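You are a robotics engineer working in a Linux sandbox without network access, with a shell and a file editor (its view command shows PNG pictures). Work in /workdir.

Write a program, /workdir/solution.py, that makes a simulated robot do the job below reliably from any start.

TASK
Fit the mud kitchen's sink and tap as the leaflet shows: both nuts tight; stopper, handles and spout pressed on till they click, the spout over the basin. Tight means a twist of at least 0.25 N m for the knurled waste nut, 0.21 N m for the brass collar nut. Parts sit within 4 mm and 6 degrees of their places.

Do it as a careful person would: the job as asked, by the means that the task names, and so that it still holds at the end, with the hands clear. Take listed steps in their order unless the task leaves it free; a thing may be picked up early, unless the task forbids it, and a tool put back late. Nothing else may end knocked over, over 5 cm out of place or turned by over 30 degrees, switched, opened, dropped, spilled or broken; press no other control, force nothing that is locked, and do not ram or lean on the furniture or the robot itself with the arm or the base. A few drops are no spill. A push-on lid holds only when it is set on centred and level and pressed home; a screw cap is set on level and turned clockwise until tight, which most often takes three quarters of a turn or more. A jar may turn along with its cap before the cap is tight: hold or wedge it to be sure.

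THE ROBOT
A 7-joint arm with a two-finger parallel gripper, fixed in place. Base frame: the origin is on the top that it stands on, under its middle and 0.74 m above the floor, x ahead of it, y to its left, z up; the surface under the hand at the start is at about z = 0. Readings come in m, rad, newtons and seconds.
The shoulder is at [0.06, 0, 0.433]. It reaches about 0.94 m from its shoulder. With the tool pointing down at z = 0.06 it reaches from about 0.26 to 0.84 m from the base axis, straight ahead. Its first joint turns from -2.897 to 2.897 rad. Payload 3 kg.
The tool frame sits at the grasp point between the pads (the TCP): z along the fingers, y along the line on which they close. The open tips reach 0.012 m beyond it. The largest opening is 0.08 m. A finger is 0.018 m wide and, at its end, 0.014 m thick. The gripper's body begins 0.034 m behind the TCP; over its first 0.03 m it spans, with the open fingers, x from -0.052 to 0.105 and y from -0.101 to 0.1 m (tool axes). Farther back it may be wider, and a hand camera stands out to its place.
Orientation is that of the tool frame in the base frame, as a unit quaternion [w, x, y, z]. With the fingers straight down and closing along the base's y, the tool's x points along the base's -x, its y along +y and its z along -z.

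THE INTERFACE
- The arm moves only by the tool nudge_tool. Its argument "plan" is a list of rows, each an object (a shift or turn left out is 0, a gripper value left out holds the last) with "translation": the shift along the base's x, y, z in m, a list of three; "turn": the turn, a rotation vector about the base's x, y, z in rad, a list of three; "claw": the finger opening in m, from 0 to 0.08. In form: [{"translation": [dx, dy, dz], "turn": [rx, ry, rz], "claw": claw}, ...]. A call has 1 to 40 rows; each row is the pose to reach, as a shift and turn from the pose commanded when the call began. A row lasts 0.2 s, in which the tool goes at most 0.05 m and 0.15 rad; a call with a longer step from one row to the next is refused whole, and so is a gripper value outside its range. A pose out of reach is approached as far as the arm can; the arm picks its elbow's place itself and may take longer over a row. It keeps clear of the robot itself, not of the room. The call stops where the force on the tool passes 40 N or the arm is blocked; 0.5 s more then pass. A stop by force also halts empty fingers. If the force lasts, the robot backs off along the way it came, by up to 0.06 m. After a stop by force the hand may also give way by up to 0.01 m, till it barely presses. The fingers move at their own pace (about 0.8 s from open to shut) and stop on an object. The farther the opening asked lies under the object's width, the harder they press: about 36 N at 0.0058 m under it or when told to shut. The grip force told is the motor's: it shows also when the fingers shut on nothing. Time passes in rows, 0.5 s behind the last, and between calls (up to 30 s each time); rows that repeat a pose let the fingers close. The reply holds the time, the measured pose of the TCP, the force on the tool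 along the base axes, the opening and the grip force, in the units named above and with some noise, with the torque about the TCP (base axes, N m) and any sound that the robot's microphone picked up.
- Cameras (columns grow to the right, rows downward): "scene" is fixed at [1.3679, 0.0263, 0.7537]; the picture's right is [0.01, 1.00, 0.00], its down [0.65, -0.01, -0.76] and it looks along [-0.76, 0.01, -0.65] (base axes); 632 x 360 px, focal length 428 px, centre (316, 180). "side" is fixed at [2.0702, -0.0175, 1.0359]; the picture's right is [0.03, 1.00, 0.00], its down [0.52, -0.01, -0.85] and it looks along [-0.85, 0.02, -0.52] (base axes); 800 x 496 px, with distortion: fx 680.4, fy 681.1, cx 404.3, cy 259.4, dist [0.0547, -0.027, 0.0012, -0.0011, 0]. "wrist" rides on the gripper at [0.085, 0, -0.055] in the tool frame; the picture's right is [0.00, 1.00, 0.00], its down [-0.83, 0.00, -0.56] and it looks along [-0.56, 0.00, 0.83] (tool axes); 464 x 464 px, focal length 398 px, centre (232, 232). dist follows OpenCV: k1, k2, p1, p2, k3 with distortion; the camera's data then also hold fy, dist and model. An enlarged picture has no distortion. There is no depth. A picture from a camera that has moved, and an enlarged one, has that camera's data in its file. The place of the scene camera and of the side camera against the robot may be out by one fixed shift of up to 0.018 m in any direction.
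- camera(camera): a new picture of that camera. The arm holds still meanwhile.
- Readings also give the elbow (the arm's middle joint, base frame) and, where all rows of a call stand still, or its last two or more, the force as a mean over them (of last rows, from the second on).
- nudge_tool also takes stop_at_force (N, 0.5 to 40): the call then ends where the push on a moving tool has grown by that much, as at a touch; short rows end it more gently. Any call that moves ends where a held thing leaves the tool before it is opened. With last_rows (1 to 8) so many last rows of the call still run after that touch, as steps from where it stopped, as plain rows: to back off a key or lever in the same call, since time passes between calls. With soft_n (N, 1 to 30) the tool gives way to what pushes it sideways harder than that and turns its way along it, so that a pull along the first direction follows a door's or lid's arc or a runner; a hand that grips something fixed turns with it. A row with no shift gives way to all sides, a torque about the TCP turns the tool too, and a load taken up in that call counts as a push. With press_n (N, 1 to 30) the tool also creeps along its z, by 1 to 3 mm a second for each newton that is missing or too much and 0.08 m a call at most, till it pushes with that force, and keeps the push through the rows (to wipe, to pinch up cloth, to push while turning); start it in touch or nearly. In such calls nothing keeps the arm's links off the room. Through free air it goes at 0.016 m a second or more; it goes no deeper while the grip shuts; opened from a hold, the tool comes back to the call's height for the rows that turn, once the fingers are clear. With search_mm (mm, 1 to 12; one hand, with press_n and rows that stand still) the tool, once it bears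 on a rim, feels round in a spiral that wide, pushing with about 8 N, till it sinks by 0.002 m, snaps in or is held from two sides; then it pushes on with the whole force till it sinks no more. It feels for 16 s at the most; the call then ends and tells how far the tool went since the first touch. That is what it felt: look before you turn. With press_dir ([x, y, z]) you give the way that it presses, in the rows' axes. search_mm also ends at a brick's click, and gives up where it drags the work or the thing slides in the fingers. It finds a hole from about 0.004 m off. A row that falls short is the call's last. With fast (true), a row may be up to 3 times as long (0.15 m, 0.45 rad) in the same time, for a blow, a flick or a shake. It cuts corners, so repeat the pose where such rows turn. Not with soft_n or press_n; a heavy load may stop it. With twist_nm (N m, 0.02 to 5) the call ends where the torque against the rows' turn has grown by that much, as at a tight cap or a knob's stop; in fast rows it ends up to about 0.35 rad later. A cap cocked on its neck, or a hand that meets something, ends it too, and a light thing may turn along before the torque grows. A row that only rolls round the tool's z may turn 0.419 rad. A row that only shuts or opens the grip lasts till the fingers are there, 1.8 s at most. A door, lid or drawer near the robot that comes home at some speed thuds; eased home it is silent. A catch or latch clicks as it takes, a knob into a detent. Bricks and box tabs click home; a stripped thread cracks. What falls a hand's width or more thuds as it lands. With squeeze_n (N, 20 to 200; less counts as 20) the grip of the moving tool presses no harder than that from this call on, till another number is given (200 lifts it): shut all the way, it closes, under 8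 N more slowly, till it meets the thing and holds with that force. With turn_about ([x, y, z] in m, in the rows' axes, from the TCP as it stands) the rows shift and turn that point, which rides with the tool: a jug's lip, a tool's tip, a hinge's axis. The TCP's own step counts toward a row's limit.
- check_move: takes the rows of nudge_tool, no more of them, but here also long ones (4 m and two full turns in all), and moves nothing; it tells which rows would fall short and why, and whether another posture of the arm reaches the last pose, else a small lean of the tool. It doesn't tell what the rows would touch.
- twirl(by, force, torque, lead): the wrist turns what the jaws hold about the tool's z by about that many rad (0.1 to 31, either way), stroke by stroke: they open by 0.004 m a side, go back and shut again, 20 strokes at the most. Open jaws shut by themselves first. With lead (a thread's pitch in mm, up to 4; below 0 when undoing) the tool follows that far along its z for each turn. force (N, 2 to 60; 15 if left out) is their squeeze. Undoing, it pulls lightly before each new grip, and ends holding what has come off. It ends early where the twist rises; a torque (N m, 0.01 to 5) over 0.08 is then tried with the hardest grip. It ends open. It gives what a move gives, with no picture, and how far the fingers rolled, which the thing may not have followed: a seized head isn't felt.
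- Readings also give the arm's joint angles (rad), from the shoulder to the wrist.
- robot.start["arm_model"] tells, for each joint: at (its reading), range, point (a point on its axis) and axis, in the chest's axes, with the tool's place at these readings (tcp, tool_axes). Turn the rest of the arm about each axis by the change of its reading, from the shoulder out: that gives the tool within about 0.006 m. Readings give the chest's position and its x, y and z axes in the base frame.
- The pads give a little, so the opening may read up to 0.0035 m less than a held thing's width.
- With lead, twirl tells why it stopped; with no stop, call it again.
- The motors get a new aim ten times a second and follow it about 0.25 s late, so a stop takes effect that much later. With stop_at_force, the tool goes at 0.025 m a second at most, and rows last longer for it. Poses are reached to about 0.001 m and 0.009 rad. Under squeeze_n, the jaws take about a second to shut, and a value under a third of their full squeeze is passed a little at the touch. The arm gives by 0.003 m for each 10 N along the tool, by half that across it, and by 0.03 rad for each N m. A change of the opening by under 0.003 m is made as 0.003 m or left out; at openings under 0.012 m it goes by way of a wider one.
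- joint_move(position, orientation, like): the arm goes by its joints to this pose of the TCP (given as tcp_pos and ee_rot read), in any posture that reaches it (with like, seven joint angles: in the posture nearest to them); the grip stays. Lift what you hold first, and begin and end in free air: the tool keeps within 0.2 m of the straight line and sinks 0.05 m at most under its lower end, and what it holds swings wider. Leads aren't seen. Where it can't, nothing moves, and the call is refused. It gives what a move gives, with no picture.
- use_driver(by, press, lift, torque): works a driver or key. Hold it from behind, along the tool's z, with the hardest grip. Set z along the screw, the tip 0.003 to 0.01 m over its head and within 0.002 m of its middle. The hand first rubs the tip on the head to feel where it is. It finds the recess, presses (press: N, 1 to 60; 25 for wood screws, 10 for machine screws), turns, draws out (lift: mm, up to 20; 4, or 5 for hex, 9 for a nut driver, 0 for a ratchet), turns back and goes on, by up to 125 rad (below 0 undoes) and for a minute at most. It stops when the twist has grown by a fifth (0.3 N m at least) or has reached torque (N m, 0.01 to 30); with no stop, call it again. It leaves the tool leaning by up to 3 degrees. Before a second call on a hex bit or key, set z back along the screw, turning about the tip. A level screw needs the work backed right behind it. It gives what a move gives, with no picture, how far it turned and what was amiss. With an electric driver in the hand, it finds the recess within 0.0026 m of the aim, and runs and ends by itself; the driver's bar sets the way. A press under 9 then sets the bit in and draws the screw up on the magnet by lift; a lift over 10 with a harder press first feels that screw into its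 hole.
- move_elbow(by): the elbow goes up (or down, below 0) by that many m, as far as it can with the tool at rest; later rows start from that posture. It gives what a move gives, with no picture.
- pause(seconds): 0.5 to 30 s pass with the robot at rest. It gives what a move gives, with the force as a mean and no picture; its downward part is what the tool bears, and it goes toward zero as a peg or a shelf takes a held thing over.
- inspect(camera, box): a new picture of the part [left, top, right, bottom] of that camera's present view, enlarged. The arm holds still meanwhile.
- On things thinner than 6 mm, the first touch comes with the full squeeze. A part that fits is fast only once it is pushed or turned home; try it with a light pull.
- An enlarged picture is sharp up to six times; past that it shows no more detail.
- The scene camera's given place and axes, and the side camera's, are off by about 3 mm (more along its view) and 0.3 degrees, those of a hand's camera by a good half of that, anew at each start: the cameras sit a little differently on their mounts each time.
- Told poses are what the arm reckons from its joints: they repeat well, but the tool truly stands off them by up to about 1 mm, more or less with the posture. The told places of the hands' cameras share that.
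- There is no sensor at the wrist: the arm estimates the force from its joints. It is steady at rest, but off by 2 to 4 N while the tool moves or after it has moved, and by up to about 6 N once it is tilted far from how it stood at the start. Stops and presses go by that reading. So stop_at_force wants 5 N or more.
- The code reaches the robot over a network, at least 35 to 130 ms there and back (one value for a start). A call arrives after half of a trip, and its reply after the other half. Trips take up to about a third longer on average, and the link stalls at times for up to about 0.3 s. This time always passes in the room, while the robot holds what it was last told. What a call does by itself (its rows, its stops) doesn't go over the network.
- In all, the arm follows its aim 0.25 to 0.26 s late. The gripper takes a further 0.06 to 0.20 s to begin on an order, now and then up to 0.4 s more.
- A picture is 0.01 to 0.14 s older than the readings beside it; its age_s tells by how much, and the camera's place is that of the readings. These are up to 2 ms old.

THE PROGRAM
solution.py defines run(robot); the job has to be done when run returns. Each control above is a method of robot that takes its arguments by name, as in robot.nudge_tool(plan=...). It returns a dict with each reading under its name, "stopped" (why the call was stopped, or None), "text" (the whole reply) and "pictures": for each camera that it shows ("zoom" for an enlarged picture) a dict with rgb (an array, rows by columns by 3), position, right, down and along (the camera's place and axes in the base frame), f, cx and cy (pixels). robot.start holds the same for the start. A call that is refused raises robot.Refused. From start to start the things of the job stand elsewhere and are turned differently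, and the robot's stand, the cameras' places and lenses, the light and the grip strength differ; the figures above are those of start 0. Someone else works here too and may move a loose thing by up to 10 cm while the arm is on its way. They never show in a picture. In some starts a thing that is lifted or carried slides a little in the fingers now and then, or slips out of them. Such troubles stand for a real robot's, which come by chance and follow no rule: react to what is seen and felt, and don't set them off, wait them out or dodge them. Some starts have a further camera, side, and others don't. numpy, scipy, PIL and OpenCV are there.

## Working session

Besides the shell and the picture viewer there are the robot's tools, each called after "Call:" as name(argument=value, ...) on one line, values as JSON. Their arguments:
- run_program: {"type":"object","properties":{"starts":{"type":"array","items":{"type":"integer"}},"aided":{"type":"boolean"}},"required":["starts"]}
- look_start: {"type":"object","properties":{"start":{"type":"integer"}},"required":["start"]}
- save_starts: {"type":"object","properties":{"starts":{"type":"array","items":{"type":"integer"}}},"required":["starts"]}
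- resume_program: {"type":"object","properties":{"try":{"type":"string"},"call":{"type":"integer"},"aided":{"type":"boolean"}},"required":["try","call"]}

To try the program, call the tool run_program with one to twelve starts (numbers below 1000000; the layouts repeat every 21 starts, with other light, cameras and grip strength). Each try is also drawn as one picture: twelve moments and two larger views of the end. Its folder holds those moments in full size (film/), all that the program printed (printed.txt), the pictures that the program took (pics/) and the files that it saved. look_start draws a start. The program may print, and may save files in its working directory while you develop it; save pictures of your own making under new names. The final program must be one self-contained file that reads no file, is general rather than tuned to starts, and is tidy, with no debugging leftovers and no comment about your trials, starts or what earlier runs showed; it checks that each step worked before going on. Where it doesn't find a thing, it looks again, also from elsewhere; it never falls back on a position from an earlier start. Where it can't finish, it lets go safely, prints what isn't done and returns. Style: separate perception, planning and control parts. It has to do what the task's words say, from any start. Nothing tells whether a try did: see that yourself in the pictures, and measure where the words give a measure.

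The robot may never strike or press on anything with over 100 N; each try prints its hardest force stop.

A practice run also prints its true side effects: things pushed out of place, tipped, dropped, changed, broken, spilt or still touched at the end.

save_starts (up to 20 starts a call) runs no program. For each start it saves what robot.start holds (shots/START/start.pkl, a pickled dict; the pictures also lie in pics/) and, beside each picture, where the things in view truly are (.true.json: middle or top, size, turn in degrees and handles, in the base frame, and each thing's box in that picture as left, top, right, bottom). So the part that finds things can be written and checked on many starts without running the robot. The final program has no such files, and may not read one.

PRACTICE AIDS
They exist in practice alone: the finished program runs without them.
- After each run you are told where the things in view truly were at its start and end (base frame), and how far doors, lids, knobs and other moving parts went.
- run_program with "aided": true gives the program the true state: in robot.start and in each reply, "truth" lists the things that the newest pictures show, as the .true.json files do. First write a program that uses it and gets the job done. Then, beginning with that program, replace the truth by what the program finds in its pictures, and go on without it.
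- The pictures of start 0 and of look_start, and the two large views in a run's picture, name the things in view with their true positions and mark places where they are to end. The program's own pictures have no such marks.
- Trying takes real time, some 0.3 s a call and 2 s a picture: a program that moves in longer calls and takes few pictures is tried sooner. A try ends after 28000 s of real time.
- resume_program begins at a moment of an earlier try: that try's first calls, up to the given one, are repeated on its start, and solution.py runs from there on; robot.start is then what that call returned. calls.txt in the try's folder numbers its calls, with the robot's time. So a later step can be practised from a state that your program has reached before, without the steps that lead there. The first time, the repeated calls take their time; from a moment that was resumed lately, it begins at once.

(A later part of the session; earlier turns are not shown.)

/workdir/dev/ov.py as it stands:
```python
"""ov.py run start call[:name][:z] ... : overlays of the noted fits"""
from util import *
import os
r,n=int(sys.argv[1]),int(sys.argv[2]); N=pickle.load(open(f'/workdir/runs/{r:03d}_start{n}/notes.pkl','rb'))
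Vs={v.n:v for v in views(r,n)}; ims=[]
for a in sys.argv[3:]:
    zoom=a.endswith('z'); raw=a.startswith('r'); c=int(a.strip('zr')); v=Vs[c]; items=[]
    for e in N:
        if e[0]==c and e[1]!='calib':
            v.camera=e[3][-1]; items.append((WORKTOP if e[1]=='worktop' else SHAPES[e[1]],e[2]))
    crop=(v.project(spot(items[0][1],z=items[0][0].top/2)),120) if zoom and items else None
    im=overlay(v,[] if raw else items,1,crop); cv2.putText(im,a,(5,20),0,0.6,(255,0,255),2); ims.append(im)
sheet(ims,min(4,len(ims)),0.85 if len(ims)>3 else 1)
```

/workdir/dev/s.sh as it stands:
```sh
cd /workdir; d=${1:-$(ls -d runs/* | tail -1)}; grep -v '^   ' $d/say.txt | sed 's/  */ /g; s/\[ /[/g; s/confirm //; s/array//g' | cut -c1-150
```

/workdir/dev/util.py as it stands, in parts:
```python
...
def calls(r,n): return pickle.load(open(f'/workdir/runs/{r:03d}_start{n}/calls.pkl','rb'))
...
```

```bash
cd /workdir; sh dev/s.sh runs/034_start6 | grep -v "^ " | sed -n '/===== basin/,$p' | cut -c1-130; echo; sed -n '/===== stopper/,$p' runs/034_start0/say.txt | grep -v "^  File\|^    [a-z~^]" | sed 's/  */ /g; s/q3.*q5 [-0-9.]*//' | cut -c1-190
```

```text
===== basin
* 39 basin sup 0.89 col 0.96 [472.9 -653.9 -0. ] d [1.1 0.2 0. ] r [0. 0. 0.]
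* 43 basin sup 0.77 col 0.94 [472.9 -654.1 -0. ] d [0. -0.2 0. ] r [0. 0. 0.]
* 47 basin sup 0.81 col 0.97 [466.7 -657.3 31.4] d [-4. -0.5 -0.8] r [-0.011 -0.008 0. ]
* 51 basin sup 0.74 col 0.91 [431.2 -350. 110.4] d [1.5 -1. -2. ] r [-0.001 0.014 0. ]
* 56 set on basin 55.8666 [-0.335 -0.992 -2.174]
* 61 basin sup 0.80 col 1.00 [434.7 -348.7 34.7] d [1.4 1.5 -12.1] r [0.003 -0.009 0. ]
* 61 inspect basin [0.002 -0.001 0.009]
===== seal
* 65 seal sup 0.77 col 0.88 [288.7 -590.5 15.4] d [0.4 1.1 0. ] r [0. 0. 0.]
* 69 seal sup 0.65 col 0.90 [288.7 -590.6 15.4] d [-0. -0. 0.] r [0. 0. 0.]
* 73 seal sup 0.62 col 0.82 [289. -590.5 55. ] d [-0.2 -0.2 -0. ] r [0. 0. 0.]
* 77 seal sup 0.70 col 0.82 [433.7 -350. 65.6] d [0.2 0.2 -0. ] r [-0. -0. 0.]
* 82 set on seal 49.7949 [-0.571 0.288 -0.205]
* 87 seal sup 0.88 col 0.76 [433.9 -349.1 45.1] d [0.5 1.1 1. ] r [0.008 -0.004 -0. ]
* 87 inspect seal [0.001 0.007 0.009]
===== waste nut
* 91 waste nut sup 0.87 col 0.95 [258.9 -696.1 0. ] d [1.3 -0.5 0. ] r [0. 0. 0.]
* 95 waste nut sup 0.88 col 0.98 [258.9 -696. 0. ] d [-0.1 0.1 0. ] r [0. 0. 0.]
* 99 waste nut sup 0.88 col 0.97 [259.3 -696.1 40.4] d [0.2 -0.5 -0.2] r [-0.003 -0.001 0. ]
* 103 waste nut sup 0.91 col 1.00 [433.8 -349.4 65.5] d [0.1 0. -0. ] r [-0.002 0.002 -0. ]
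* 108 set on waste nut 50.3412 [-0.19 0.142 -0.659]
* 111 screwed waste nut 43.3316 the twist at the wrist rose to the torque asked for
* 116 waste nut sup 0.87 col 1.00 [434.5 -349.4 44.8] d [1.2 0.7 -2. ] r [0.001 -0.004 0. ]
* 116 inspect waste nut [0.001 0.002 0.004]
===== stopper
* 119 stopper sup 0.79 col 0.84 [332.4 -672.8 0. ] d [0.6 0.4 0. ] r [0. 0. 0.]
* 123 stopper sup 0.74 col 0.88 [332.5 -673. 0. ] d [0.2 -0.2 0. ] r [0. 0. 0.]
* 127 stopper sup 0.59 col 0.98 [331.2 -675.6 40. ] d [-3. -0.4 -0.2] r [0.003 -0.137 -0. ]
* 132 stopper sup 0.68 col 0.98 [432.2 -348.2 80.3] d [2.6 -0. -4.6] r [-0.001 -0.155 0. ]
* 137 set on stopper 63.45 [-0.464 -0.503 7.95 ]
# the stopper does not go onto its seat; trying again
* 140 stopper sup 0.74 col 0.98 [433.8 -351.4 95. ] d [-0.6 0.1 -2. ] r [-0.002 -0.117 0. ]
* 143 stopper sup 0.68 col 0.98 [433.2 -349.7 80.1] d [1.6 0.1 -3.7] r [-0.001 -0.103 0. ]
* 146 set on stopper 72.0103 [0.026 0.565 16.51 ]
# the stopper does not go onto its seat; trying again
* 149 stopper sup 0.68 col 0.97 [433. -350. 100.7] d [-0.6 -0.1 0.9] r [0.009 0.015 0. ]
# the stopper cannot be brought to its seat in this grip; trying again
* 152 stopper sup 0.69 col 0.99 [432.9 -350.2 130.2] d [-0.2 -0.1 0.3] r [0.003 0.007 0. ]
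Traceback (most recent call last):
<run_path>.Trouble: the stopper could not be fitted

real time 330

===== stopper
 111 nudge 25 t290 [ 650.4 -398.3 92.1] F [1.3, 0.7, 1.1] w 0.04 
 112 nudge 2 t291 [ 642. -424.8 87.2] F [0.4, -0.3, 0.7] w 0.04 
* 114 confirm stopper sup 0.79 col 0.91 [ 640.8 -425.1 0. ] d [-1. -0. 0.] r [0. 0. 0.]
 115 nudge 3 t294 [ 641.2 -425.1 67.4] F [0.9, -1.2, 2.3] w 0.04 
 116 nudge 8 {'stop_at_force': 10} t296 [ 641.3 -425.1 27. ] F [-0.8, 0.1, 2.4] w 0.04 
* 118 confirm stopper sup 0.71 col 0.94 [ 640.8 -425.2 0. ] d [ 0.1 -0.1 0. ] r [0. 0. 0.]
 119 nudge 4 t299 [ 641.3 -425. 27.2] F [-1.0, 0.3, 2.9] w 0.0141 
 120 nudge 5 t300 [ 641. -424.6 66.6] F [-0.1, 0.1, -0.6] w 0.0141 
* 122 confirm stopper sup 0.61 col 0.95 [ 642.2 -426.7 40.6] d [-2.2 0.5 -0.8] r [-0.002 -0.132 0. ]
 123 nudge 26 t308 [557. 60.7 135. ] F [0.5, 0.3, 1.6] w 0.0141 
 124 nudge 2 t309 [555.6 60.5 101.3] F [0.8, -0.6, 1.6] w 0.0147 
* 126 confirm stopper sup 0.67 col 1.00 [552.2 58.6 75.3] d [2.6 0.2 0.3] r [-0.01 0.134 -0.001]
 127 nudge 2 {'stop_at_force': 7} t311 [555.4 59.3 98.4] F [0.5, -0.2, 1.4] w 0.0147 
 128 nudge 1 {'stop_at_force': 7} t312 [554.1 60.1 94.9] F [-0.1, -0.5, 1.5] w 0.0147 
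 129 nudge 1 {'stop_at_force': 7} t313 [555.6 60. 92.1] F [-0.1, 0.2, 1.6] w 0.0147 
 130 nudge 1 {'stop_at_force': 7} t313 [554.3 60.4 88.4] F [0.3, -0.3, 1.8] w 0.0147 
 131 nudge 4 {'stop_at_force': 7} t315 [554.6 59.5 81.3] F [1.9, -0.4, -0.9] w 0.0147  heard: snap stopped in row 4: the force on the tool changed by as much as was asked; the commanded pose
* 131 set on stopper 55.1063 [-0.297 0.207 -0.394]
 132 nudge 8 {'press_n': 12} t317 [554.6 59.4 81.3] F [-3.2, -1.2, 11.6] w 0.0147 
 133 nudge 8 {'press_n': 20} t319 [554.6 59.4 81.3] F [-6.3, -1.5, 19.3] w 0.0147 
 134 nudge 8 {'press_n': 26} t321 [554.7 59.5 81.2] F [-9.0, -1.9, 24.8] w 0.0147 
 135 nudge 8 {'press_n': 30} t323 [554.7 59.5 81.2] F [-10.6, -1.8, 29.4] w 0.0147 
* 135 clicked stopper 55.0056 30 0
 136 nudge 1 t324 [554.7 59.5 81.2] F [-10.4, -1.8, 29.3] w 0.0147 
 137 nudge 4 t325 [555.2 60.2 77.3] F [-1.1, 1.9, 3.4] w 0.0317  stopped in row 1: the force on the tool passed its limit at 62 N (the readings are from after the stop); the commanded pose i
 138 nudge 5 t327 [554.2 59.5 127.7] F [0.3, 0.8, -1.7] w 0.0307 
# the stopper has not clicked; trying again
 139 nudge 7 {'stop_at_force': 20} t329 [554.3 58.8 158.5] F [0.2, 0.2, -0.1] w 0.0307 
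 140 nudge 1 t330 [553.9 58.6 141.9] F [1.0, -0.6, 1.5] w 0.0397 
* 142 confirm stopper sup 0.78 col 0.97 [554.4 59.6 54.3] d [ 0.3 0.2 -0.2] r [ 0.01 0.004 -0. ]
 143 nudge 3 t333 [554.7 58.9 121.5] F [-0.2, -0.1, 2.1] w 0.0397 
 144 nudge 8 {'stop_at_force': 10} t335 [554.8 59. 81.6] F [0.1, -0.1, 1.9] w 0.0397 
* 146 confirm stopper sup 0.77 col 0.98 [554.8 59.6 54.5] d [ 0. -0.4 0.2] r [-0.02 -0.007 -0. ]
 147 nudge 4 t338 [554.5 59.5 81.8] F [-1.0, 1.5, 2.0] w 0.0147 
 148 nudge 1 t339 [554.5 59.6 81.8] F [0.1, 1.5, 2.0] w 0.0147 
 149 nudge 8 {'press_n': 12} t341 [554.5 59.6 81.8] F [-5.1, 1.0, 12.3] w 0.0147 
 150 nudge 8 {'press_n': 20} t343 [554.5 59.6 81.7] F [-8.2, 0.6, 20.0] w 0.0147 
 151 nudge 8 {'press_n': 26} t345 [554.5 59.6 81.7] F [-10.7, 0.6, 27.9] w 0.0147 
 152 nudge 8 {'press_n': 30} t347 [554.6 59.6 81.7] F [-11.9, 0.3, 30.2] w 0.0147 
* 152 clicked stopper 54.9413 30 0
 153 nudge 1 t348 [554.6 59.6 81.6] F [-11.9, 0.5, 30.3] w 0.0147 
 154 nudge 4 t351 [554.6 59.7 81.6] F [0.2, -1.1, 2.0] w 0.0397 
 155 nudge 6 t352 [555.3 59.3 120.5] F [-0.4, 0.6, -0.6] w 0.0397 
# the stopper has not clicked; trying again
 156 nudge 4 {'stop_at_force': 20} t354 [555.8 58. 139.6] F [0.9, 0.0, -0.8] w 0.0397 
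 157 nudge 1 t355 [554.5 58.4 130.6] F [0.5, 0.0, 1.4] w 0.0397 
* 159 confirm stopper sup 0.80 col 0.98 [554.5 59.4 54.3] d [-0.1 0. -0. ] r [ 0.006 0. -0. ]
 160 nudge 3 t357 [554.5 59. 110.4] F [1.0, 0.7, 1.7] w 0.0397 
 161 nudge 8 {'stop_at_force': 10} t360 [554.5 58.6 73.4] F [1.1, -0.4, 2.7] w 0.0397  stopped in row 8: the force on the tool changed by as much as was asked; the commanded pose now lies on
 162 nudge 9 t362 [555.1 59.2 141.4] F [1.2, 0.8, -1.5] w 0.0397 
 163 nudge 1 t363 [555.4 59.2 141.3] F [1.3, 0.7, -1.4] w 0.0397 
* 165 confirm stopper sup 0.78 col 1.00 [554.6 59.2 54.2] d [-0.2 -0.2 -0.1] r [ 0.002 0.007 -0. ]
 166 nudge 3 t365 [555.4 59.3 121. ] F [0.1, 0.5, 2.3] w 0.0397 
 167 nudge 8 {'stop_at_force': 10} t368 [554.6 59.1 81.7] F [0.1, 0.2, 1.8] w 0.0397 
* 169 confirm stopper sup 0.77 col 1.00 [554.2 59.5 54.5] d [0.3 0.5 0.4] r [-0.006 -0.008 0. ]
 170 nudge 4 t370 [554.6 59.7 81.7] F [-0.7, 3.0, 1.1] w 0.0147 
 171 nudge 1 t371 [554.6 59.7 81.7] F [-0.8, 3.0, 1.2] w 0.0147 
 172 nudge 8 {'press_n': 12} t373 [554.6 59.7 81.7] F [-5.4, 1.1, 13.7] w 0.0147 
 173 nudge 8 {'press_n': 20} t376 [554.6 59.7 81.8] F [-7.5, 0.9, 18.9] w 0.0147 
 174 nudge 8 {'press_n': 26} t378 [554.7 59.8 81.7] F [-10.2, 0.6, 25.3] w 0.0147 
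 175 nudge 8 {'press_n': 30} t380 [554.9 59.9 81.3] F [-11.7, 0.5, 29.7] w 0.0147 
* 175 clicked stopper 54.6816 30 0
 176 nudge 1 t380 [554.9 59.9 81.3] F [-11.9, 0.6, 29.6] w 0.0147 
 177 nudge 4 t382 [556.3 59.5 78.8] F [1.6, 0.9, 0.9] w 0.0269  stopped in row 1: the force on the tool passed its limit at 88 N (the readings are from after the stop); the commanded pose is
 178 nudge 6 t384 [555.9 60.6 127.4] F [0.2, -0.3, -1.1] w 0.0269 
# the stopper has not clicked; trying again
 179 nudge 6 {'stop_at_force': 20} t385 [555.1 60.6 156. ] F [0.3, 0.8, -1.5] w 0.0269 
Traceback (most recent call last):
<run_path>.Trouble: the stopper could not be fitted

real time 460
```

```bash
cd /workdir/dev; python ov.py 34 6 123z 127z 132z 140z r127 r132 r140 r152; python - <<'E'
from util import *
d=calls(34,0)
for i in (131,132,137): print(d['calls'][i-1][2]['text'][:900].replace('\n',' | ')[150:]); print()
E
```

```text
 | gripper_width: 0.0147 | grasp_force: 35.5 | joint angles: [0.035, 0.607, 0.056, 2.325, -0.192, 0.202, -0.26] | elbow: [0.3079, 0.0129, 0.6459] | joints allow a turn about the tool's z of: [3.316, -4.014] | chest position: [-0.0001, 0.0001, 0.4332] | chest axes: [[1.0, 0.0, -0.0001], [0.0, 1.0, 0.0], [0.0001, 0.0, 1.0]] | heard: snap | stopped in row 4: the force on the tool changed by as much as was asked; the commanded pose now lies on the row's line, as far along as the tool got

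, 11.61] | moment: [0.15, 0.37, 0.23] | gripper_width: 0.0147 | grasp_force: 36.2 | joint angles: [0.035, 0.607, 0.056, 2.325, -0.192, 0.201, -0.26] | elbow: [0.3079, 0.0128, 0.6449] | joints allow a turn about the tool's z of: [3.316, -4.014] | chest position: [-0.0002, 0.0001, 0.4332] | chest axes: [[1.0, 0.0, 0.0002], [0.0, 1.0, 0.0], [-0.0002, 0.0, 1.0]]

 | gripper_width: 0.0317 | grasp_force: 1.7 | joint angles: [0.038, 0.62, 0.051, 2.323, -0.195, 0.182, -0.258] | elbow: [0.31, 0.0138, 0.6421] | joints allow a turn about the tool's z of: [3.316, -4.014] | chest position: [-0.0001, 0.0001, 0.4332] | chest axes: [[1.0, 0.0, 0.0], [0.0, 1.0, -0.0001], [0.0, 0.0001, 1.0]] | stops so far: 1, the hardest at 62 N | stopped in row 1: the force on the tool passed its limit at 62 N (the readings are from after the stop); the commanded pose is now the measured one
```

View /workdir/v.png

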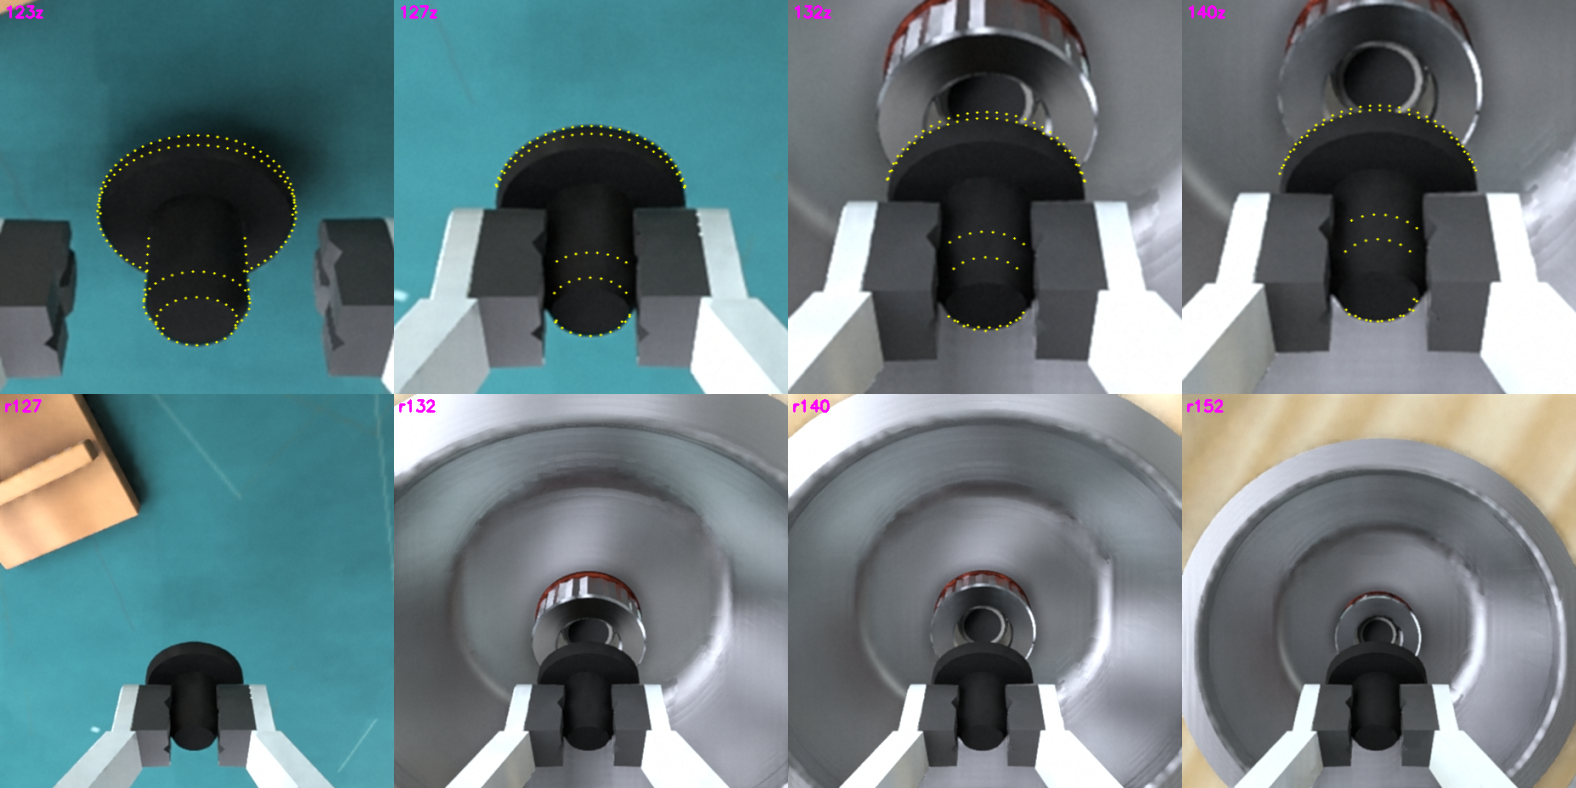

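```bash
cd /workdir; ls; ls src dev; wc -l src/*; cat src/a_geometry.py src/b_world.py
```

```text
dev
m_scene0.png
m_scene1.png
pics
runs
shots
solution.py
src
start0
tools_show.py
v.png
dev:
W0.npy
W6.npy
build.sh
c6.npy
e1.py
e2.py
ed.py
harness.py
kin1.py
last.sh
lib0.py
lib1.py
m1.py
m10.py
m11.py
m2.py
m3.py
m4.py
m5.py
m6.py
m7.py
m8.py
m9.py
mk.sh
mont.py
mount0.npy
mount6.npy
n1.py
n10.py
n11.py
n2.py
n3.py
n4.py
n5.py
n6.py
n7.py
n8.py
n9.py
notes.pkl
ov.py
p1.py
p2.py
p3.py
p4.py
p5.py
p6.py
p7.py
prog.py
r1.py
rp.py
s.sh
say.txt
util.py
vis0.py

src:
a_geometry.py
b_world.py
c_perception.py
d_finders.py
e_planning.py
g_control.py
h_job.py
  217 src/a_geometry.py
  154 src/b_world.py
  197 src/c_perception.py
  199 src/d_finders.py
  241 src/e_planning.py
  123 src/g_control.py
  306 src/h_job.py
 1437 total
"""Fits the mud kitchen's sink and tap in the order of the leaflet.

Geometry    poses, solids and the shapes of the parts, the worktop and the robot
Perception  finds shapes in the wrist camera's pictures, by colour first and then by edges
Planning    chooses grips, viewpoints and paths that are in reach and clear of things
Control     moves the arm and the fingers and takes the pictures
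The job     the steps of the leaflet, each one checked before the next begins

Poses are 4 x 4 matrices; units are metres, radians and newtons unless a name says otherwise.
"""
import itertools
from dataclasses import dataclass, field

import cv2
import numpy as np
from scipy.ndimage import gaussian_filter1d
from scipy.optimize import least_squares
from scipy.spatial.transform import Rotation

# ======================================================================================
# Geometry
# ======================================================================================

MM = 0.001
EX, EY, UP = np.eye(3)
inv = np.linalg.inv
norm = np.linalg.norm


class Trouble(Exception):
    """Something did not go as planned; the step may look afresh and try again."""


def pose(shift=(0, 0, 0), turn=(0, 0, 0)):
    matrix = np.eye(4)
    matrix[:3, :3] = cv2.Rodrigues(np.array(turn, float))[0]
    matrix[:3, 3] = shift
    return matrix


def level(position, yaw=0.0):
    return pose(position, (0, 0, yaw))


def place(frame):
    return frame[..., :3, 3]


def shifted(frame, shift):
    return pose(shift) @ frame


def carry(frame, points):
    """The points, given in the frame (or in each of a stack of frames), in the outer frame."""
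    return points @ np.swapaxes(frame[..., :3, :3], -1, -2) + frame[..., None, :3, 3]


def spot(frame, x=0.0, y=0.0, z=0.0):
    return (frame @ (x, y, z, 1))[:3]


def turn_between(first, second):
    return Rotation.from_matrix(second[:3, :3] @ first[:3, :3].T).as_rotvec()


def blend(first, second, share):
    """The pose that lies this share of the way from the first to the second."""
    result = pose(turn=share * turn_between(first, second)) @ first
    result[:3, 3] = place(first) + share * (place(second) - place(first))
    return result


def yaw_of(frame):
    return np.arctan2(frame[1, 0], frame[0, 0])


def tilt_of(frame):
    return np.arccos(min(1.0, abs(frame[2, 2])))


def wrap(angle, period=2 * np.pi):
    return (angle + period / 2) % period - period / 2


def unit(vectors):
    return vectors / np.maximum(norm(vectors, axis=-1, keepdims=True), 1e-12)


def heading(angle):
    return np.stack([np.cos(angle), np.sin(angle), np.zeros_like(angle)], -1)


def apart(first, second):
    """The level distance between two points."""
    return norm((np.asarray(first) - second)[..., :2], axis=-1)


def hand_down(position, yaw=0.0, pitch=0.0, roll=0.0):
    """A tool pose with the fingers down and the camera looking along the yaw.

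    Pitch leans the hand away from its camera's side, roll leans it towards a finger."""
    upright = level(position, yaw) @ np.diag([-1.0, 1, -1, 1])
    return upright @ pose(turn=(roll, 0, 0)) @ pose(turn=(0, pitch, 0))


@dataclass
class Solid:
    """A box, widened all round its z axis by a radius and drilled along it by a bore."""
    low: np.ndarray
    high: np.ndarray
    radius: float = 0.0
    bore: float = 0.0
    frame: np.ndarray = field(default_factory=pose)

    def at(self, frame):
        return Solid(self.low, self.high, self.radius, self.bore, frame @ self.frame)

    def ball(self):
        """The middle and the radius of a ball that holds the solid."""
        half = (self.high - self.low) / 2
        return spot(self.frame, *(self.low + half)), np.hypot(norm(half[:2]) + self.radius, half[2])

    def corners(self):
        rim = self.radius * heading(np.arange(12) * np.pi / 6)
        corners = np.array(list(itertools.product(*zip(self.low, self.high))))
        return carry(self.frame, (corners[:, None] + rim).reshape(-1, 3))

    def distance(self, points):
        local = (points - place(self.frame)) @ self.frame[:3, :3]
        x, y, z = np.moveaxis(np.maximum(self.low - local, local - self.high), -1, 0)
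        side = np.hypot(x.clip(0), y.clip(0)) + np.maximum(x, y).clip(max=0) - self.radius
        if self.bore:
            side = np.maximum(side, self.bore - np.hypot(local[..., 0], local[..., 1]))
        return np.hypot(side.clip(0), z.clip(0)) + np.maximum(side, z).clip(max=0)

    def skin(self, pitch):
        """Points on the solid, about a pitch apart."""
        def span(low, high):
            return np.linspace(low, high, 1 + int(np.ceil((high - low) / pitch)))

        if self.radius:
            rings = [r * heading(span(0, 2 * np.pi * r) / r) for r in span(max(self.bore, MM), self.radius)]
            points = np.vstack([np.vstack(rings) + z * UP for z in span(self.low[2], self.high[2])])
        else:
            points = np.array(list(itertools.product(*map(span, self.low, self.high))))
        points = carry(self.frame, points)
        return points[np.abs(self.distance(points)) < 0.1 * MM]


def box(xs, ys, zs, bore=0.0):
    """A box from three ranges in mm."""
    low, high = np.sort([xs, ys, zs]).T * MM
    return Solid(low, high, bore=bore * MM)


def drum(radius, zs, bore=0.0, at=(0, 0)):
    """An upright cylinder or ring, in mm."""
    return Solid(UP * zs[0] * MM, UP * zs[1] * MM, radius * MM, bore * MM, pose(np.r_[at, 0] * MM))


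def rod(radius, start, end):
    """A cylinder between two points, in mm."""
    along = np.subtract(end, start)
    turn = Rotation.align_vectors([along], [UP])[0].as_rotvec()
    return drum(radius, (0, norm(along))).at(pose(np.multiply(start, MM), turn))


def distance_to(solids, points, within):
    """Each point's distance from the nearest solid, as far as it lies under `within`."""
    flat = points.reshape(-1, 3)
    nearest = np.full(len(flat), float(within))
    low, high = flat.min(0), flat.max(0)
    for solid in solids:
        middle, reach = solid.ball()
        if norm(middle - middle.clip(low, high)) < reach + within:
            near = np.flatnonzero(((flat - middle) ** 2).sum(1) < (reach + within) ** 2)
            nearest[near] = np.minimum(nearest[near], solid.distance(flat[near]))
    return nearest.reshape(points.shape[:-1])


# An edge is a list of rows: a point, the direction there and, for a tube's outline, its radius.

def circle(radius, z, at=(0, 0)):
    angles = np.linspace(0, 2 * np.pi, int(np.clip(4 * radius, 24, 120)), endpoint=False)
    return np.c_[(radius * heading(angles) + (*at, z)) * MM, heading(angles + np.pi / 2), 0 * angles]


def line(*corners, tube=0.0, pitch=3.0):
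    rows = []
    for start, end in zip(corners, corners[1:]):
        along = np.subtract(end, start)
        count = int(np.clip(norm(along) / pitch, 1, 40))
        rows += [[*(start + along * (i + 0.5) / count) * MM, *unit(along), tube * MM] for i in range(count)]
    return np.array(rows)


def frame_edges(xs, ys, z):
    return line(*[(xs[i], ys[j], z) for i, j in ((0, 0), (1, 0), (1, 1), (0, 1), (0, 0))])


@dataclass
class Shape:
    """What a thing looks like, with the origin in the middle of its foot."""
    solids: list
    edges: list
    colour: str = ""
    top: float = 0.0          # height of the face that shows its colour
    period: float = 0.0       # the turn after which it looks the same; 0 for round things

    def solids_at(self, frame):
        return [solid.at(frame) for solid in self.solids]

    def edges_at(self, frame):
        return [np.c_[carry(frame, rows[:, :3]), rows[:, 3:6] @ frame[:3, :3].T, rows[:, 6]] for rows in self.edges]

    def skin(self, pitch=8 * MM):
        return np.vstack([solid.skin(pitch) for solid in self.solids])


STEM_PITCH = 58


def nut_shape(radius, bore, height, colour):
    """A knurled ring whose rims are chamfered."""
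    solids = [drum(radius - 0.3, (1, height - 0.8), bore + 0.2), drum(radius - 1, (0, height), bore + 1.2)]
    rims = ((radius - 0.8, height), (radius, height - 0.8), (bore + 1, height), (bore, height - 1), (radius - 0.2, 1))
    return Shape(solids, [circle(r, z) for r, z in rims], colour, height * MM)


def plate_shape(height, holes, chamfer, colour):
    """The gasket or the bridge: a bar with a hole for each of the three stems."""
    centres = (-STEM_PITCH, 0, STEM_PITCH)
    solids = [box(xs, (-19, 19), (0, height), bore + chamfer / 2).at(pose((x * MM, 0, 0)))
              for x, xs, bore in zip(centres, ((-22, 29), (-29, 29), (-29, 22)), holes)]
    edges = [frame_edges((-80, 80), (-19, 19), z) for z in (0, height)]
    for x, bore in zip(centres, holes):
        edges += [circle(bore + chamfer, height, (x, 0)), circle(bore, height - chamfer if chamfer else 0, (x, 0))]
    return Shape(solids, edges, colour, height * MM, np.pi)


def handle_shape(colour):
    """A hub with a cross of four arms, whose edges are rounded."""
    corners = [(y, z) for y in (-3.5, 3.5) for z in (17, 22.5)]
    arm = [((11, *corner), (20, *corner)) for corner in corners]
    arm += [((20, *corners[i]), (20, *corners[j])) for i, j in ((0, 1), (1, 3), (3, 2), (2, 0))]
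    edges = [line(*carry(level((0, 0, 0), k * np.pi / 2), np.array(ends)), tube=2, pitch=1.5)
             for k in range(4) for ends in arm]
    solids = [drum(10.8, (0, 11)), drum(9.5, (11, 24)), drum(8.7, (24, 26)),
              box((-21.3, 21.3), (-4.8, 4.8), (15.7, 23.9)), box((-4.8, 4.8), (-21.3, 21.3), (15.7, 23.9))]
    return Shape(solids, edges + [circle(11, 1), circle(9, 26)], colour, 0.024, np.pi / 2)


def spout_shape():
    """The origin is under the socket and the nozzle lies along +x."""
    bend = np.linspace(0, np.pi / 2, 5)
    path = ([(0, 0, 31)] + [(37 - 37 * np.cos(a), 0, 70.5 + 37 * np.sin(a)) for a in bend]
            + [(67 + 18 * np.sin(a), 0, 89.5 + 18 * np.cos(a)) for a in bend] + [(85, 0, 73)])
    solids = [drum(11.7, (0, 19)), drum(8.5, (19, 31)), drum(9, (60, 72), at=(85, 0))]
    edges = [line(*path, tube=8), line((0, 0, 1), (0, 0, 18), tube=12, pitch=1.5),
             line((85, 0, 61), (85, 0, 71), tube=9.3, pitch=1.5), circle(12, 0), circle(12, 19.3),
             circle(9, 28.5), circle(9.3, 60, (85, 0)), circle(9.3, 72, (85, 0))]
    return Shape(solids + [rod(7.6, a, b) for a, b in zip(path, path[1:])], edges, "steel", 0.112, 2 * np.pi)


SHAPES = {
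    "basin": Shape([drum(90.7, (59, 60.5), 80), drum(80, (45, 59), 77), drum(76.5, (30, 45), 73.5),
                    drum(73, (15, 30), 70), drum(69, (2.5, 15), 66), drum(65, (0, 2.5), 13.5)],
                   [circle(91, 60.2), circle(79.5, 60), circle(13.3, 2)], "steel", 0.06),
    "seal": Shape([drum(23.9, (0, 4), 13.1)], [circle(r, z) for r in (24, 13) for z in (0.2, 3.8)], "red", 0.004),
    "waste nut": nut_shape(23, 12.3, 18, "steel"),
    "stopper": Shape([drum(8.5, (0, 7)), drum(16.8, (7, 9.5)), drum(14, (9.5, 12)), drum(7.7, (12, 26)),
                      drum(5.8, (26, 29))],
                     [circle(17, 7.3), circle(17, 9.5), circle(8, 26.2), circle(6, 29),
                      line((0, 0, 13), (0, 0, 26), tube=8, pitch=1.5)], "black", 0.01),
    "gasket": plate_shape(5, (7, 9.9, 7), 0, "black"),
    "bridge": plate_shape(20, (6.7, 9.7, 6.7), 1.1, "steel"),
    "collar nut": nut_shape(16, 9.25, 13, "brass"),
    "red handle": handle_shape("red"),
    "blue handle": handle_shape("blue"),
    "spout": spout_shape(),
}

# Between the fingers, which close along its y, the seal is oval.
SQUEEZED_SEAL = Shape(SHAPES["seal"].solids, [rows * (1, 0.93, 1, 1, 1, 1, 1) for rows in SHAPES["seal"].edges],
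                      "red", 0.004)

# The seal is handed out on a wooden rest, the gasket and the spout on a wooden board.
REST_HEIGHT = {"seal": 0.0154, "gasket": 0.020}
SEAL_REST = [drum(50, (0, 8)), drum(30, (8, 16))]
BOARD = [box((-105, 105), (-50, 50), (0, 10))] + [box((x - 4, x + 4), (-7, 48), (10, 20)) for x in (-10, 50)]
SPOUT_ON_BOARD = pose((-0.081, -0.028, 0.0104), (0, 0.03, 0))
BOARD_WITH_SPOUT = Shape(
    BOARD + SHAPES["spout"].solids_at(SPOUT_ON_BOARD),
    [frame_edges((-105, 105), (-50, 50), 10)] + SHAPES["spout"].edges_at(SPOUT_ON_BOARD),
    "no table", 0.01, 2 * np.pi)

# The leaflet leans back from its front edge, which lies along y; it faces +x.
LEAFLET_TOP = (-153, 265)
LEAFLET = Shape(
    [box((-193, 0), (-210, 210), (0, 6))]
    + [box((-193 + 30 * k / 8, LEAFLET_TOP[0] * k / 8 - 6), (-210, 210), (33 * k, 33 * k + 33)) for k in range(8)],
    [line((0, -210, 0), (0, 210, 0), (LEAFLET_TOP[0], 210, LEAFLET_TOP[1]),
          (LEAFLET_TOP[0], -210, LEAFLET_TOP[1]), (0, -210, 0))], period=2 * np.pi)


# The worktop's frame: the origin is on the table under the drain, x points to the front
# and y to the side of the blue dot.
DECK = 94
STEM_LINE = -136
DOTS = {"red": -100, "blue": 100}
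DOT_RADIUS = 7.8
DECK_X, DECK_Y = (-174, 106), (-160, 160)
STEMS = (-STEM_PITCH, STEM_PITCH)

WORKTOP = Shape(
    [box(DECK_X, DECK_Y, (76, DECK), bore=81.5), box(DECK_X, DECK_Y, (0, 76), bore=100),
     drum(26, (0, 35.5)), drum(12, (35.5, 51)), drum(8, (DECK, 116), at=(STEM_LINE, 0)),
     drum(9, (116, 135), at=(STEM_LINE, 0)), drum(6, (135, 151), at=(STEM_LINE, 0))]
    + [drum(r, zs, at=(STEM_LINE, y)) for y in STEMS for r, zs in ((6, (DECK, 124)), (4, (124, 134)))],
    [circle(DOT_RADIUS, DECK, (STEM_LINE, y)) for y in DOTS.values()]
    + [line((STEM_LINE, y, 98), (STEM_LINE, y, 121), tube=6) for y in STEMS]
    + [line((STEM_LINE, y, 125), (STEM_LINE, y, 133), tube=4, pitch=1) for y in STEMS]
    + [line((STEM_LINE, 0, 137), (STEM_LINE, 0, 150), tube=6, pitch=1)]
    + [circle(81.5, DECK), circle(26, 35.5), circle(8.7, 51), frame_edges(DECK_X, DECK_Y, DECK)])


@dataclass
class Part:
    """Where a part belongs and how it is held, in mm. Heights are those of its foot."""
    seat: tuple               # its place at the end, in the worktop's frame
    over: float               # the top of what it goes over or into
    entry: float              # where the close fit begins
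    set_on: float             # how far down it goes without force
    grip: float               # the TCP's height above its foot
    opening: float            # of the fingers before they shut on it
    width: float              # that the fingers read when they hold it
    fixing: str = "release"
    turn: float = 0.0         # of its seat against the worktop
    torque: float = 0.0       # N m, with a margin over what counts as tight
    cant: float = 0.0         # it goes in tipped away from the fingers by this angle


PARTS = {
    "basin": Part((0, 0, 36), DECK, 60, 58, 46.5, 45, 4.5, "centre", cant=0.1),
    "seal": Part((0, 0, 38.5), 51, 51, 50, 13.3, 65, 44.5),
    "waste nut": Part((0, 0, 43), 51, 52, 51, 21, 62, 44, "screw", torque=0.35),
    "stopper": Part((0, 0, 54), 61, 61, 55.5, 27, 40, 14.5, "click"),
    "gasket": Part((STEM_LINE, 0, DECK), 151, 135, 134, 12, 56, 37, "flatten", np.pi / 2),
    "bridge": Part((STEM_LINE, 0, 99), 151, 135, 99, 23, 60, 37.5, turn=np.pi / 2),
    "collar nut": Part((STEM_LINE, 0, 119), 151, 135, 128, 14, 50, 30.5, "screw", torque=0.3),
    "red handle": Part((STEM_LINE, STEMS[0], 122), 134, 134, 123.5, 20, 60, 32, "click"),
    "blue handle": Part((STEM_LINE, STEMS[1], 122), 134, 134, 123.5, 20, 60, 32, "click"),
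    "spout": Part((STEM_LINE, 0, 134), 151, 151, 136, 83, 50, 15, "click"),
}

TABLE = box((-2000, 2000), (-2000, 2000), (-50, 0))
ROBOT_STAND = [box((-210, 140), (-130, 220), (68, 100)), drum(85, (0, 520), at=(60, 0)),
               drum(38, (0, 1200), at=(-170, 170))]

# The hand, in the tool's frame: body, counterweight, camera with its arm, flange, cable.
HAND = [box((-19, 19), (-102, 102), (-106, -34)), box((-52, -19), (-16, 16), (-82, -46)),
        box((75, 111), (-18, 18), (-85, -49)), box((19, 75), (-12, 12), (-100, -70)),
        drum(90, (-150, -112)), box((-15, 15), (60, 107), (-128, -85))]


def finger_solids(opening):
    """The two fingers in the tool's frame."""
    half = opening / MM / 2
    return [box((-wide, wide), (side * (half + inner), side * (half + outer)), zs) for side in (-1, 1)
            for wide, inner, outer, zs in ((9.5, 0, 14.5, (-7, 12)), (10, 3, 20, (-22, -7)),
                                           (10.5, 3, 25.5, (-35, -22)))]
```

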